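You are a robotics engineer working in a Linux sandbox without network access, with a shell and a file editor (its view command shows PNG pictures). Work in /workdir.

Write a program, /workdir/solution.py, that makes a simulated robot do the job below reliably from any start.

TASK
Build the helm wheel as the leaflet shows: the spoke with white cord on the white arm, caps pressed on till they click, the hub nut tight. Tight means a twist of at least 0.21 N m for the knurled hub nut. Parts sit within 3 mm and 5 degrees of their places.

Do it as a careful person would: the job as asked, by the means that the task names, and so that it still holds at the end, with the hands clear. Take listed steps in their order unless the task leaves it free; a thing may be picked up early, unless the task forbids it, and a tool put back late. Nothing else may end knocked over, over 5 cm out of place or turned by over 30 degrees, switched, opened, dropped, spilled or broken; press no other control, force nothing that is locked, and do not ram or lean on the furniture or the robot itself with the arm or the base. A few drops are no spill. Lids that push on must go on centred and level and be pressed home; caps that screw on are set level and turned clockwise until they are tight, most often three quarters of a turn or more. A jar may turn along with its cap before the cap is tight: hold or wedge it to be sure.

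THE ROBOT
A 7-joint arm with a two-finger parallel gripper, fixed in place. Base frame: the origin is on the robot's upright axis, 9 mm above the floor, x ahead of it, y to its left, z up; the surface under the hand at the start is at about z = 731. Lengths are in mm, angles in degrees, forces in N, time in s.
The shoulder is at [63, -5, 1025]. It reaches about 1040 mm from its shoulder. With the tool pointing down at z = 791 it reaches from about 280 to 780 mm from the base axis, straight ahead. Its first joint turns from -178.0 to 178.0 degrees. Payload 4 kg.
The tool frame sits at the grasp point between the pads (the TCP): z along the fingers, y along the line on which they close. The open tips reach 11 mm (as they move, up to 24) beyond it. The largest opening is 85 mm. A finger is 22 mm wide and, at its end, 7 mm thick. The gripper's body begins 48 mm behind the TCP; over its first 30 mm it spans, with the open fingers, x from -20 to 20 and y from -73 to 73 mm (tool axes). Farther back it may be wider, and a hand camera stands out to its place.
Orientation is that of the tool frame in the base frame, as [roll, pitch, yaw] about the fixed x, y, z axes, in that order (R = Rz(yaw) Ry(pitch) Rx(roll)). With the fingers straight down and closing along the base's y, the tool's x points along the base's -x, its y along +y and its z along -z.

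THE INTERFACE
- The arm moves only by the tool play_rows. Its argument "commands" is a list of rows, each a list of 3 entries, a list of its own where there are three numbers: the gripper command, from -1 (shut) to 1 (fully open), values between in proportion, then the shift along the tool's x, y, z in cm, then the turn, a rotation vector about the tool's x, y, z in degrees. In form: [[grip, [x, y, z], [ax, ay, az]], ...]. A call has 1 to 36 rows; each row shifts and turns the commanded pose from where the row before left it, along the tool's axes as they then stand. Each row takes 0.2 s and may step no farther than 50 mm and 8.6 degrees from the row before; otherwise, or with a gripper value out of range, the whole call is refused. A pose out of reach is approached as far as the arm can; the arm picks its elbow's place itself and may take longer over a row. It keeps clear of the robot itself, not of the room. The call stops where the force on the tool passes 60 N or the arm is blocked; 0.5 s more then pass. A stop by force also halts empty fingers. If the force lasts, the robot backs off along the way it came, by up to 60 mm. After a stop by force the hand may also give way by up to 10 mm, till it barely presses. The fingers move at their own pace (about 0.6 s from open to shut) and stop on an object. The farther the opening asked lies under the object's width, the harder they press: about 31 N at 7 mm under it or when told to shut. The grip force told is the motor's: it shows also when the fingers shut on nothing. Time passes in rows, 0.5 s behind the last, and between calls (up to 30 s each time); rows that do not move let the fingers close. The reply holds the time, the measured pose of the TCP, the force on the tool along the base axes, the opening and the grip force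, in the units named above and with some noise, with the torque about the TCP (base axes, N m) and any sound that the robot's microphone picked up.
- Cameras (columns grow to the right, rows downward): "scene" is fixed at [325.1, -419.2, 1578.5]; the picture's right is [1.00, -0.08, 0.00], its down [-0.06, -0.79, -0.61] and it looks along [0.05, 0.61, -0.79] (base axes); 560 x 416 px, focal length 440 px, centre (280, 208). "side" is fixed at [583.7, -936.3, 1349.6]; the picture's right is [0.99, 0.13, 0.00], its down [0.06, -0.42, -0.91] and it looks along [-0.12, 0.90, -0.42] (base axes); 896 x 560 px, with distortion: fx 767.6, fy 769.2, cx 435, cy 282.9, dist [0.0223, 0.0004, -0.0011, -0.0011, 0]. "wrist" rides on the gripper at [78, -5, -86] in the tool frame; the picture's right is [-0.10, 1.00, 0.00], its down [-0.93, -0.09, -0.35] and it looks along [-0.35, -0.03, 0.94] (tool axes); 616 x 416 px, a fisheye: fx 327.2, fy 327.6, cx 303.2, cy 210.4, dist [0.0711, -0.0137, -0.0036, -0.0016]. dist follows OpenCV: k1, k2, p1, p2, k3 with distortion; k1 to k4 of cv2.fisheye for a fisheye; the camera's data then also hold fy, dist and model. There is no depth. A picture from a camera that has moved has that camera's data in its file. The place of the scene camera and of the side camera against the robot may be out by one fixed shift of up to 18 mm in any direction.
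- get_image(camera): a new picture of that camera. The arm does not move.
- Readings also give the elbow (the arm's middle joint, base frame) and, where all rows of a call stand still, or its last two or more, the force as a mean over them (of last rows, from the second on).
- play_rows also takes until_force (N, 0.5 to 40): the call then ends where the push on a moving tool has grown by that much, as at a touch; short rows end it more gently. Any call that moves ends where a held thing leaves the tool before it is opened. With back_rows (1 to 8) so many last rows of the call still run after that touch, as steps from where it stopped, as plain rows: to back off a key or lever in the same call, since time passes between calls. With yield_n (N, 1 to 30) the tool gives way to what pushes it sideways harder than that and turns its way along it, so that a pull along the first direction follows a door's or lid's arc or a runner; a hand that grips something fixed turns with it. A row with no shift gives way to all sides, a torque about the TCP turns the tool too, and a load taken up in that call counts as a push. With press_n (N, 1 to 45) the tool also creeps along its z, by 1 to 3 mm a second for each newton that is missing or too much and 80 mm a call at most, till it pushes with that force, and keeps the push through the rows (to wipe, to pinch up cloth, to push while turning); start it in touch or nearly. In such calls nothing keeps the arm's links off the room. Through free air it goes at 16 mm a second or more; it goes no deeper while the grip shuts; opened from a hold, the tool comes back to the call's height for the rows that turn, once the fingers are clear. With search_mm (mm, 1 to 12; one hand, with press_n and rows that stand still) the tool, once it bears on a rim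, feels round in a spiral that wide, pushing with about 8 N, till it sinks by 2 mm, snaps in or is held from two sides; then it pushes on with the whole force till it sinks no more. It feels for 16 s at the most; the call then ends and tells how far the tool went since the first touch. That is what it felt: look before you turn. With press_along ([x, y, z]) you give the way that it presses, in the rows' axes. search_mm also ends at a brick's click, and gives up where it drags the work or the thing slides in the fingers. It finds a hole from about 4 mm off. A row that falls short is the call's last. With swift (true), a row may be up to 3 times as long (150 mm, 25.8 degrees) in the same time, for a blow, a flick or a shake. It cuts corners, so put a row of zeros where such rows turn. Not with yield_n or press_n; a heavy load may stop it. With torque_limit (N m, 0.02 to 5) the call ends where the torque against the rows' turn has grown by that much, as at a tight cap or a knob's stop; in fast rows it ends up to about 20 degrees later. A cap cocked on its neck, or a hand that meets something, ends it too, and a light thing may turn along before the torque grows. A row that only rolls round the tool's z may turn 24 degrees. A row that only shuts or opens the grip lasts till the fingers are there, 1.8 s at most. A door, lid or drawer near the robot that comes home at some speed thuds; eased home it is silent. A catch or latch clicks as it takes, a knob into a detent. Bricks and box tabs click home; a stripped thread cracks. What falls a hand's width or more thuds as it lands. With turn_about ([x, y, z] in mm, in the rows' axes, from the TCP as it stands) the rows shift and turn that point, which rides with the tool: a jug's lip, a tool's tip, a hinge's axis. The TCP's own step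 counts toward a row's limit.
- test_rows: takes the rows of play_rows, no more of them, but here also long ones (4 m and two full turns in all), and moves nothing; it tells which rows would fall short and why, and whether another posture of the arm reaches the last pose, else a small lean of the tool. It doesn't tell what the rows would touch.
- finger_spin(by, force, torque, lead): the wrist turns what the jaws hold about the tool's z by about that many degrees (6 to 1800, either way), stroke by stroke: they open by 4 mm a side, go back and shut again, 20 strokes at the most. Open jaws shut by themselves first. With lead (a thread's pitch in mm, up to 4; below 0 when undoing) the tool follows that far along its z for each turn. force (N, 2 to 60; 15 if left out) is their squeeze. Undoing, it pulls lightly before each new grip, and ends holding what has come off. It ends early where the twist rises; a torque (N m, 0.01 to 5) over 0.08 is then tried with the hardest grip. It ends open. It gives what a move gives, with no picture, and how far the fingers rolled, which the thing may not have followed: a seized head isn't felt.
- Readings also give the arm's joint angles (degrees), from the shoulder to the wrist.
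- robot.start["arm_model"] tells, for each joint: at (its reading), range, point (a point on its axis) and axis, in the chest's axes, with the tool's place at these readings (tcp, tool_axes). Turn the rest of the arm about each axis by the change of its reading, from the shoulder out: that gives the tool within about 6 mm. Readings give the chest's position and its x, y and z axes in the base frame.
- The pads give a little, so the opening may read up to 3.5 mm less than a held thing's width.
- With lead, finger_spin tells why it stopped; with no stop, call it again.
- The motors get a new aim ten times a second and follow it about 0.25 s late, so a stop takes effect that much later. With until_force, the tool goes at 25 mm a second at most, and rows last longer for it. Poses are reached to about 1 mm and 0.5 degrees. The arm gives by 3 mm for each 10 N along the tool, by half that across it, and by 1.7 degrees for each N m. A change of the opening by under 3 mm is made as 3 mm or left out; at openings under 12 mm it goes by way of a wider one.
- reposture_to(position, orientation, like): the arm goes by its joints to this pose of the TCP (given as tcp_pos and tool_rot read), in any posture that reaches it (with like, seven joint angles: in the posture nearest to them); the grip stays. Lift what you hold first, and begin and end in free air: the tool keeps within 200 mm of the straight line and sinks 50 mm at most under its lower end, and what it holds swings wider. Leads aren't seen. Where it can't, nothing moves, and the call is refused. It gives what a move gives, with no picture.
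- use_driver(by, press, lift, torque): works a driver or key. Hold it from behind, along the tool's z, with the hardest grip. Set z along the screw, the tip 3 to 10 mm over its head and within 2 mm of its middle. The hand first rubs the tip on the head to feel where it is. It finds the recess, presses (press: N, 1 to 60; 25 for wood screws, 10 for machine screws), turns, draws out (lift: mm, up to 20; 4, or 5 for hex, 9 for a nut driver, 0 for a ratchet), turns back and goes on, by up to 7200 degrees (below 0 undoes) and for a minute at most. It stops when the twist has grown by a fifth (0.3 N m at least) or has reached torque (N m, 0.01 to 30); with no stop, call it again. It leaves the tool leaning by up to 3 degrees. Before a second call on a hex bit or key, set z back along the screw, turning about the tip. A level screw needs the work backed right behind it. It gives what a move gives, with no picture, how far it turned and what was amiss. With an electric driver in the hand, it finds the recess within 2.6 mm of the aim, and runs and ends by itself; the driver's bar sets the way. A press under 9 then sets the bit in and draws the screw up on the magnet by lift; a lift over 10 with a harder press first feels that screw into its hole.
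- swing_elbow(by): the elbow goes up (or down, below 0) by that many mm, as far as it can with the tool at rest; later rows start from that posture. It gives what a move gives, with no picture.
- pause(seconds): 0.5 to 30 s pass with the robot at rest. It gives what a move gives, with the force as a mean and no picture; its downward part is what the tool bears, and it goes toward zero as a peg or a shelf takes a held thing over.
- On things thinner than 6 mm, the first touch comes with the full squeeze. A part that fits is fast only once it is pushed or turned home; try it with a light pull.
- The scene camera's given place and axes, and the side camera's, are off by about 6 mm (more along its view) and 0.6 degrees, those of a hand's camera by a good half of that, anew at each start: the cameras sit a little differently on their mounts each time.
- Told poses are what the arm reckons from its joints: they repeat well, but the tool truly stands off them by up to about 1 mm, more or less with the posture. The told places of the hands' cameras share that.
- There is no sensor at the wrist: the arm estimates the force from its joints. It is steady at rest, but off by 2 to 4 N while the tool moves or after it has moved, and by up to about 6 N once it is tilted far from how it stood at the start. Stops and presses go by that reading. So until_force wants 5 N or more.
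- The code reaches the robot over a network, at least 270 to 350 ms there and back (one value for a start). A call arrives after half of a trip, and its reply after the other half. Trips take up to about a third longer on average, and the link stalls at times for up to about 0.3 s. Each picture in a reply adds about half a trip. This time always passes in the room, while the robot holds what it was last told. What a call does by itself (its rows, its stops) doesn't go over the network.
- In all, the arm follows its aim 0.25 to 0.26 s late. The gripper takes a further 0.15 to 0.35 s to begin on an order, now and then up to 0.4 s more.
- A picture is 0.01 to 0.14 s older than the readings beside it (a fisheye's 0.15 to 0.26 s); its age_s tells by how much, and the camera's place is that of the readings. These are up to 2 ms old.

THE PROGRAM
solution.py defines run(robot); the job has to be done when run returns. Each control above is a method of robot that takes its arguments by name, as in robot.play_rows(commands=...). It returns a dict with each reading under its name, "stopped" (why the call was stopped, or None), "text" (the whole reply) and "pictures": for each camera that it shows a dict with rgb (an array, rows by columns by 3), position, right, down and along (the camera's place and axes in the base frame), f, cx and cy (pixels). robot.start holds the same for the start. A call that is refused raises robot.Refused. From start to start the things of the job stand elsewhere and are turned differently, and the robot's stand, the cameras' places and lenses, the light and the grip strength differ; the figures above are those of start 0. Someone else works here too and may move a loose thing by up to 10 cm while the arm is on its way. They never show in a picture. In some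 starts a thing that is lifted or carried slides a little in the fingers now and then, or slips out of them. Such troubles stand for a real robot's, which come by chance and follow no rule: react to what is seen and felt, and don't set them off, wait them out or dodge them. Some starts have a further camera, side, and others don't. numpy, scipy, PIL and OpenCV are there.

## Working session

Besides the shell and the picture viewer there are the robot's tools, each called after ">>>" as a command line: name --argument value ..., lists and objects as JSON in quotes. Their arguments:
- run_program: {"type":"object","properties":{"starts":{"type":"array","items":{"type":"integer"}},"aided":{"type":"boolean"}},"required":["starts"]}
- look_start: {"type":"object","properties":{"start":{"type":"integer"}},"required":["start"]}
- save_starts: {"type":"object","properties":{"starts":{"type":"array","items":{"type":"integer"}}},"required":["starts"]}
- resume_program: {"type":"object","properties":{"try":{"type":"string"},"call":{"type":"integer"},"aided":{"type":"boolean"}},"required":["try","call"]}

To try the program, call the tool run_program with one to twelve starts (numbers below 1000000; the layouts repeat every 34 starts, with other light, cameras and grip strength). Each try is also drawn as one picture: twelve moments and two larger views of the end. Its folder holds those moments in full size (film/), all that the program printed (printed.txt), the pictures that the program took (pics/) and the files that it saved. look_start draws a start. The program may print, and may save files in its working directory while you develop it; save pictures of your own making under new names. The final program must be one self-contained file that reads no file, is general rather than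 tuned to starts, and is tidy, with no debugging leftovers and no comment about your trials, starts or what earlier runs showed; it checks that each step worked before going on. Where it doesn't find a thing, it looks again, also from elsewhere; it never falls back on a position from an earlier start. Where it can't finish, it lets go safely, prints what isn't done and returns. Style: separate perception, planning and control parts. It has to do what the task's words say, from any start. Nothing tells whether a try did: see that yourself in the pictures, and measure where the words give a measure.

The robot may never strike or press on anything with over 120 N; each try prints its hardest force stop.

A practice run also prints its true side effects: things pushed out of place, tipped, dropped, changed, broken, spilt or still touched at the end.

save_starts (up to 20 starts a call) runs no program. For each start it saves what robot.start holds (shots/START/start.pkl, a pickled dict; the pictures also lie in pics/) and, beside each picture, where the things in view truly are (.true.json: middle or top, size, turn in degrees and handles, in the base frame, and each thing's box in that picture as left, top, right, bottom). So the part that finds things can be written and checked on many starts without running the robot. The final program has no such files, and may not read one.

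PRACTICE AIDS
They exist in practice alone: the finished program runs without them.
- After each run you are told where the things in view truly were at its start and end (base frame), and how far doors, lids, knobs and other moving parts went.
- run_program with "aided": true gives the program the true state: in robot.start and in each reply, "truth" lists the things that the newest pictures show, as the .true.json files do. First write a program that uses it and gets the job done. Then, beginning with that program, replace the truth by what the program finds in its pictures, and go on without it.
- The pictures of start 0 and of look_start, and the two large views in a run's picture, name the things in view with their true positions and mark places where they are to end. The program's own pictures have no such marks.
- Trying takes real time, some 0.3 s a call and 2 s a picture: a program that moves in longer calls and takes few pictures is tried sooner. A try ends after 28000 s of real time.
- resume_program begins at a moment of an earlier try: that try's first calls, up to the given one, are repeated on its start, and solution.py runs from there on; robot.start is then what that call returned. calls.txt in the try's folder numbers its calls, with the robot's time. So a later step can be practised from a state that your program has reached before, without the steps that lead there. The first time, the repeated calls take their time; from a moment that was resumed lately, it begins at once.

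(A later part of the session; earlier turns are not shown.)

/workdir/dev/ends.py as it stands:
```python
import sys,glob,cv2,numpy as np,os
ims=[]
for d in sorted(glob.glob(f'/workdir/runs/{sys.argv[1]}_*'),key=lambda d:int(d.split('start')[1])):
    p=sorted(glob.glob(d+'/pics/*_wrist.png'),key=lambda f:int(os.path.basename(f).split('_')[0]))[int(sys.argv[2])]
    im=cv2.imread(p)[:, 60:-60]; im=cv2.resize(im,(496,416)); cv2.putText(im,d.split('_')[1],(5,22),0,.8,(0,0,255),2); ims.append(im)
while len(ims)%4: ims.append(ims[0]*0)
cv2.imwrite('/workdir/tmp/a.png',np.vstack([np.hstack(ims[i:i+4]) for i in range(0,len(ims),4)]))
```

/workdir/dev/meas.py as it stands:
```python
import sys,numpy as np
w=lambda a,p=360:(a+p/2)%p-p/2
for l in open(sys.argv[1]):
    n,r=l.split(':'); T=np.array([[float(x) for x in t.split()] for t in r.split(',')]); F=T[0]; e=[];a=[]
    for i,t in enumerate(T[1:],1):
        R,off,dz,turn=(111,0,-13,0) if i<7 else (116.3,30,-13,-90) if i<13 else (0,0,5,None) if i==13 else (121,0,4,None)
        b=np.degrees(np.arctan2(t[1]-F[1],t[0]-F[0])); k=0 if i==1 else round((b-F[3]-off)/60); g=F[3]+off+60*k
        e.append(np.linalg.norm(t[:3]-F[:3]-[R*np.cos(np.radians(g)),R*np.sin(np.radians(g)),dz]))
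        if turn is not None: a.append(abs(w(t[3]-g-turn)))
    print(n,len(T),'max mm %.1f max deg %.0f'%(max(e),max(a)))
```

```bash
cd /workdir; cp solution.py old/final_024.py; cmp solution.py runs/024_start328/solution.py && echo same file
cat > tmp/024.txt <<'EOF'
101: 508 -47 772 -84,520 -158 759 -84,407 -2 759 156,599 18 759 36,496 64 759 96,610 -92 759 -24,419 -113 759 -144,577 -141 759 -144,461 -153 759 156,393 -59 759 97,625 -35 759 -84,555 60 759 -24,439 47 759 36,509 -48 777 0,398 2 776 0,606 25 776 0
312: 327 453 759 -49,401 369 746 -49,292 348 746 -109,437 475 746 11,219 432 746 -169,364 558 746 71,254 537 746 132,241 376 746 131,438 415 746 -109,217 491 746 71,350 339 746 -169,305 568 746 11,415 529 746 -49,328 452 764 0,366 568 763 0,407 362 763 0
337: 539 17 767 125,475 108 754 125,603 -74 754 -55,492 -84 754 -115,428 8 754 -175,586 118 754 65,650 27 754 5,549 -99 754 -175,434 66 754 65,634 84 754 -55,529 133 754 5,645 -32 754 -115,444 -49 754 125,540 17 772 0,470 116 771 0,488 -92 771 0
311: 371 354 763 106,341 461 750 106,293 275 750 -134,401 246 750 -75,449 433 750 46,479 326 750 -14,263 381 750 166,259 323 750 106,454 273 750 -134,341 241 750 166,287 435 750 46,483 385 750 -74,400 467 750 -14,372 354 768 0,403 237 767 0,286 267 767 0
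326: 361 381 772 -27,460 331 759 -27,267 320 759 -147,367 271 759 -87,453 442 759 33,262 431 759 153,355 492 759 93,245 374 759 93,298 478 759 33,413 484 759 -27,308 277 759 153,477 388 759 -87,424 283 759 -147,361 382 777 0,253 436 777 0,354 502 777 0
309: 402 407 761 -66,447 305 748 -66,291 418 748 174,467 497 748 54,337 316 748 -126,356 508 748 114,512 396 748 -6,308 475 748 54,296 359 748 114,413 522 748 -6,390 291 748 174,508 455 748 -66,496 339 748 -126,402 407 766 0,331 309 765 0,281 419 765 0
324: 474 81 763 103,448 189 750 103,499 -27 750 -77,555 157 750 43,367 114 750 163,580 49 750 -17,392 5 750 -137,553 -4 750 -137,440 -30 750 164,394 166 750 43,360 55 750 103,587 107 750 -77,507 193 750 -17,474 81 768 0,562 164 767 0,446 199 767 0
323: 330 443 762 -31,426 385 749 -31,329 331 749 -91,332 554 749 90,234 388 749 -151,235 499 749 150,428 497 749 29,271 342 749 149,390 542 749 -30,447 441 749 -91,214 444 749 89,387 341 749 -151,273 544 749 29,331 443 767 0,332 564 766 0,436 502 766 0
34567: 356 352 762 -101,335 243 749 -101,250 317 749 -161,440 278 749 -41,273 426 749 139,462 388 749 19,378 460 749 78,243 375 749 78,280 265 749 138,320 463 749 19,433 440 749 -41,393 242 749 -161,470 328 749 -101,357 353 767 0,241 313 766 0,447 272 766 0
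56789: 457 87 759 178,346 92 746 178,568 83 746 -2,397 -7 746 -122,509 -11 746 -62,405 186 746 118,516 182 746 58,555 25 746 -122,359 149 746 58,452 -29 746 178,560 142 746 -62,353 33 746 118,461 204 746 -2,457 87 764 0,400 194 764 0,577 83 764 0
789012: 417 342 773 -50,488 256 760 -50,527 361 760 10,456 446 760 70,346 427 760 130,378 238 760 -110,308 323 760 -170,328 267 760 130,507 416 760 -50,308 382 760 69,436 227 760 -170,397 457 760 9,527 301 760 -110,416 342 778 0,375 228 778 0,459 455 778 0
EOF
python3 dev/meas.py tmp/024.txt; python3 dev/ends.py 024 -1; cp tmp/a.png tmp/b.png; python3 dev/ends.py 024 -4; grep -c reposture runs/024_*/calls.txt | tr '\n' ' '; tail -22 runs/024_start328/calls.txt | tr '\n' ';'
```

```text
same file
101 16 max mm 1.4 max deg 1
312 16 max mm 1.9 max deg 1
337 16 max mm 1.0 max deg 0
311 16 max mm 1.9 max deg 1
326 16 max mm 1.2 max deg 0
309 16 max mm 1.3 max deg 0
324 16 max mm 1.3 max deg 1
323 16 max mm 1.6 max deg 1
34567 16 max mm 2.1 max deg 1
56789 16 max mm 1.4 max deg 0
789012 16 max mm 1.4 max deg 1
runs/024_start101/calls.txt:1 runs/024_start309/calls.txt:0 runs/024_start311/calls.txt:1 runs/024_start312/calls.txt:1 runs/024_start323/calls.txt:0 runs/024_start324/calls.txt:0 runs/024_start326/calls.txt:1 runs/024_start328/calls.txt:1 runs/024_start337/calls.txt:1 runs/024_start34567/calls.txt:0 runs/024_start56789/calls.txt:0 runs/024_start789012/calls.txt:0 624 1523.4 s play_rows;625 1569.1 s finger_spin;626 1570.5 s pause;627 1582.6 s finger_spin;628 1584.0 s pause;629 1585.4 s play_rows;630 1586.5 s play_rows;631 1588.2 s play_rows;632 1589.7 s play_rows;633 1594.2 s play_rows;634 1595.6 s pause;635 1595.9 s get_image;636 1599.4 s play_rows;637 1600.8 s pause;638 1601.1 s get_image;639 1604.6 s play_rows;640 1606.0 s pause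;641 1606.4 s get_image;642 1609.9 s play_rows;643 1611.2 s pause;644 1611.6 s get_image;645 1616.7 s play_rows;
```

View /workdir/runs/024_start328/film.png

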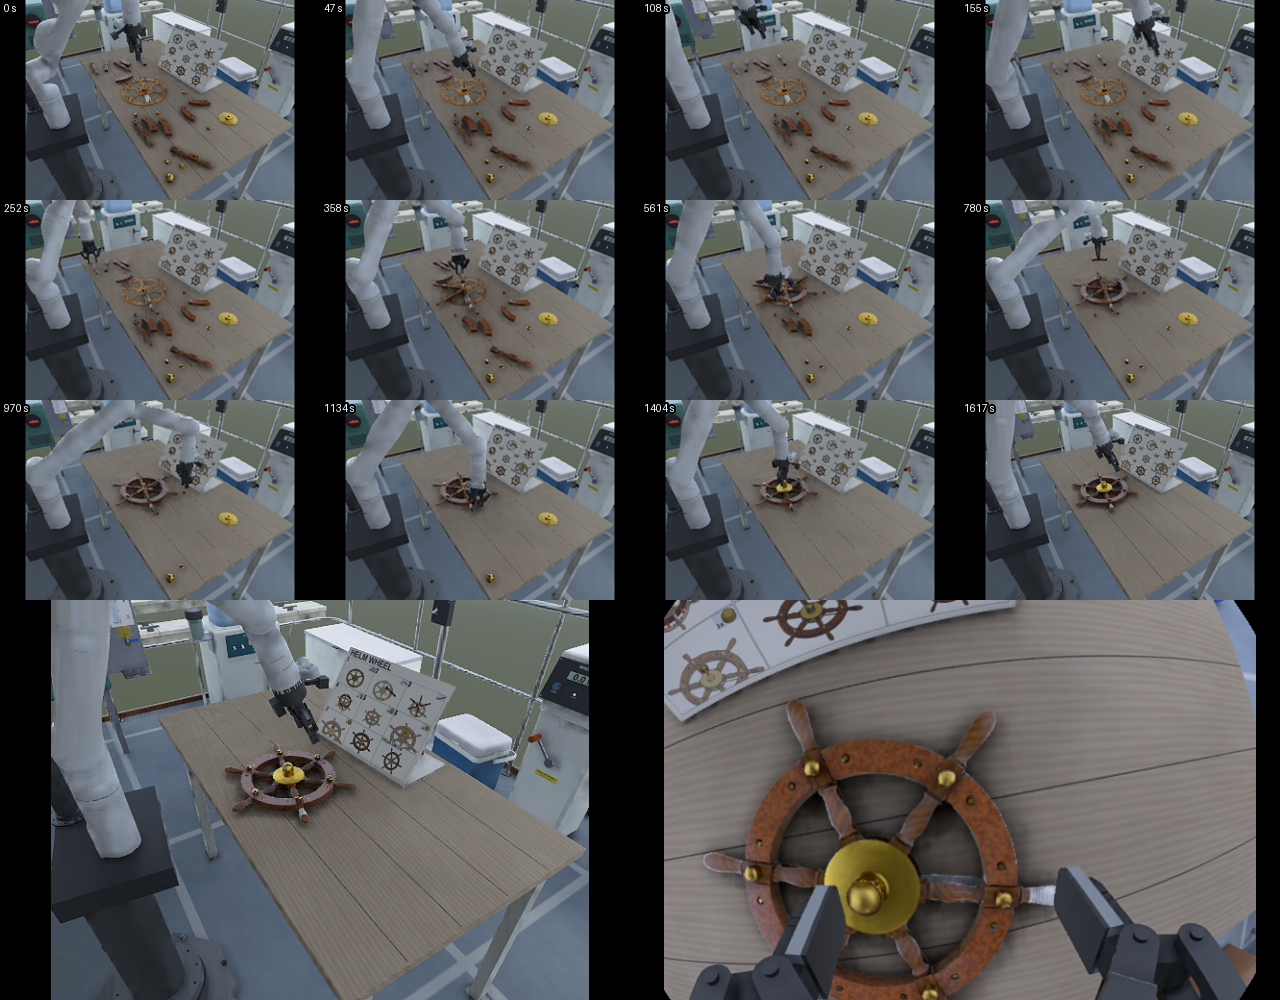

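View /workdir/tmp/a.png

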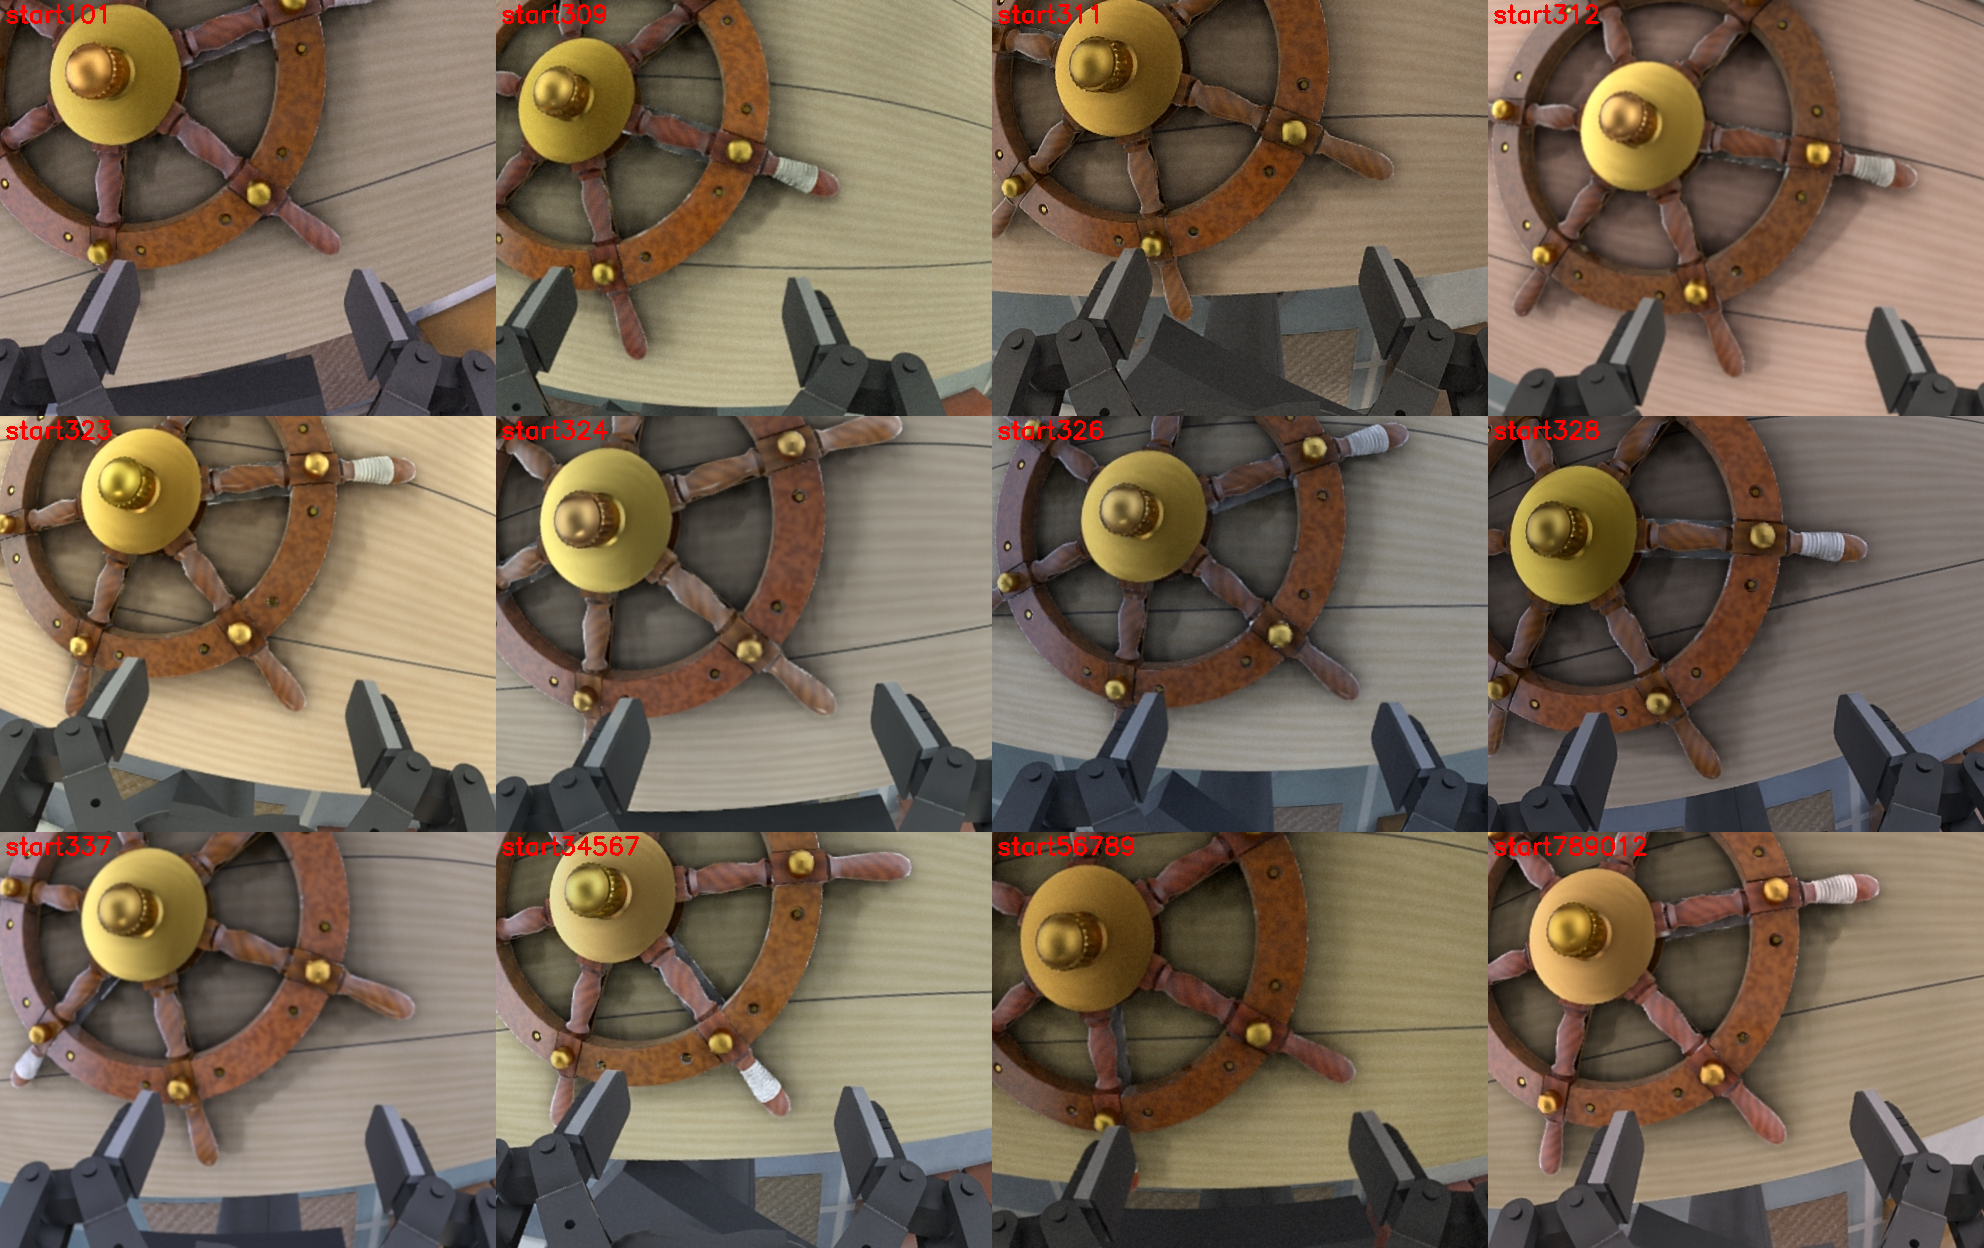

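View /workdir/tmp/b.png

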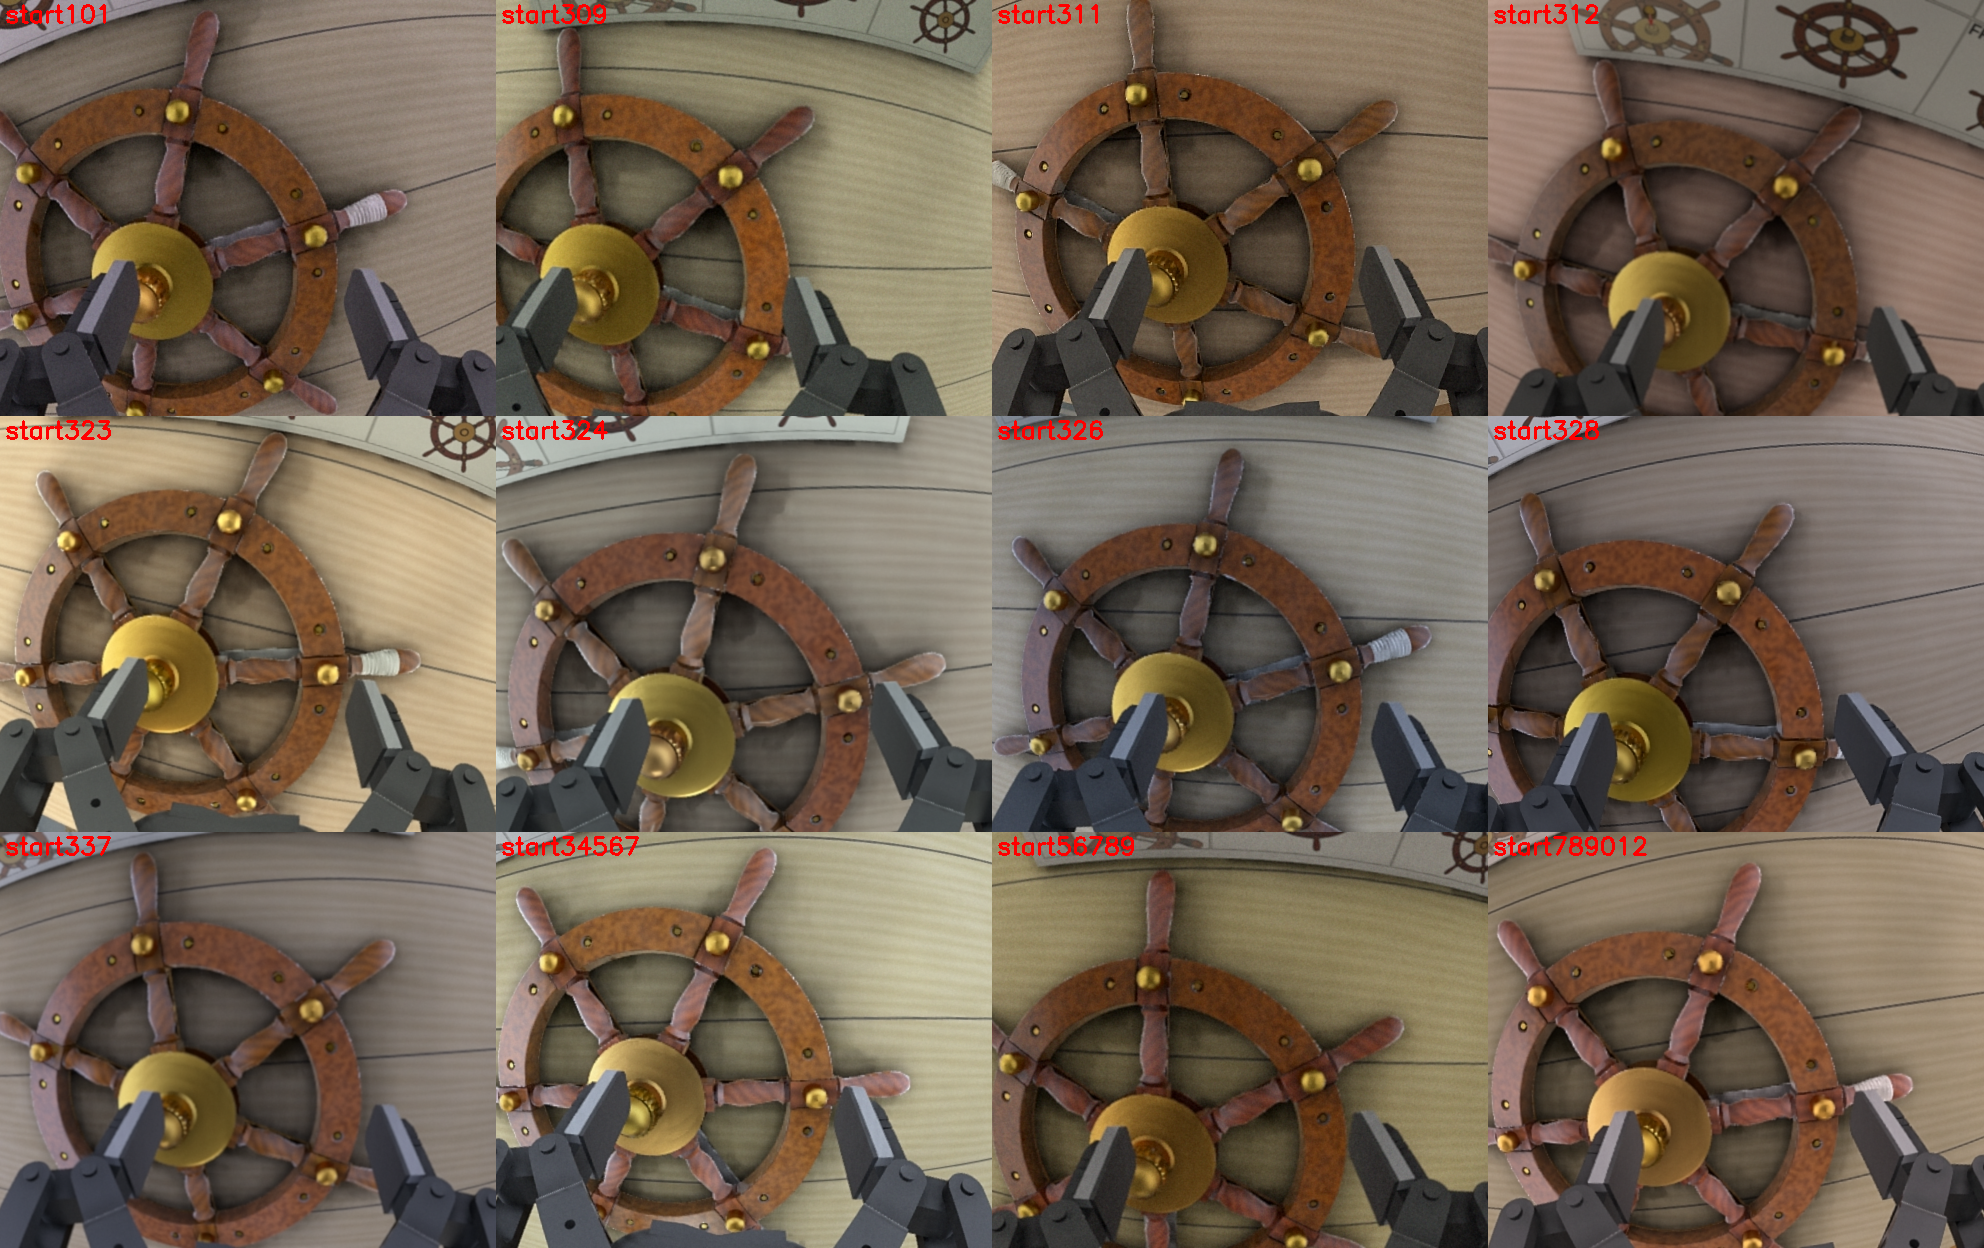

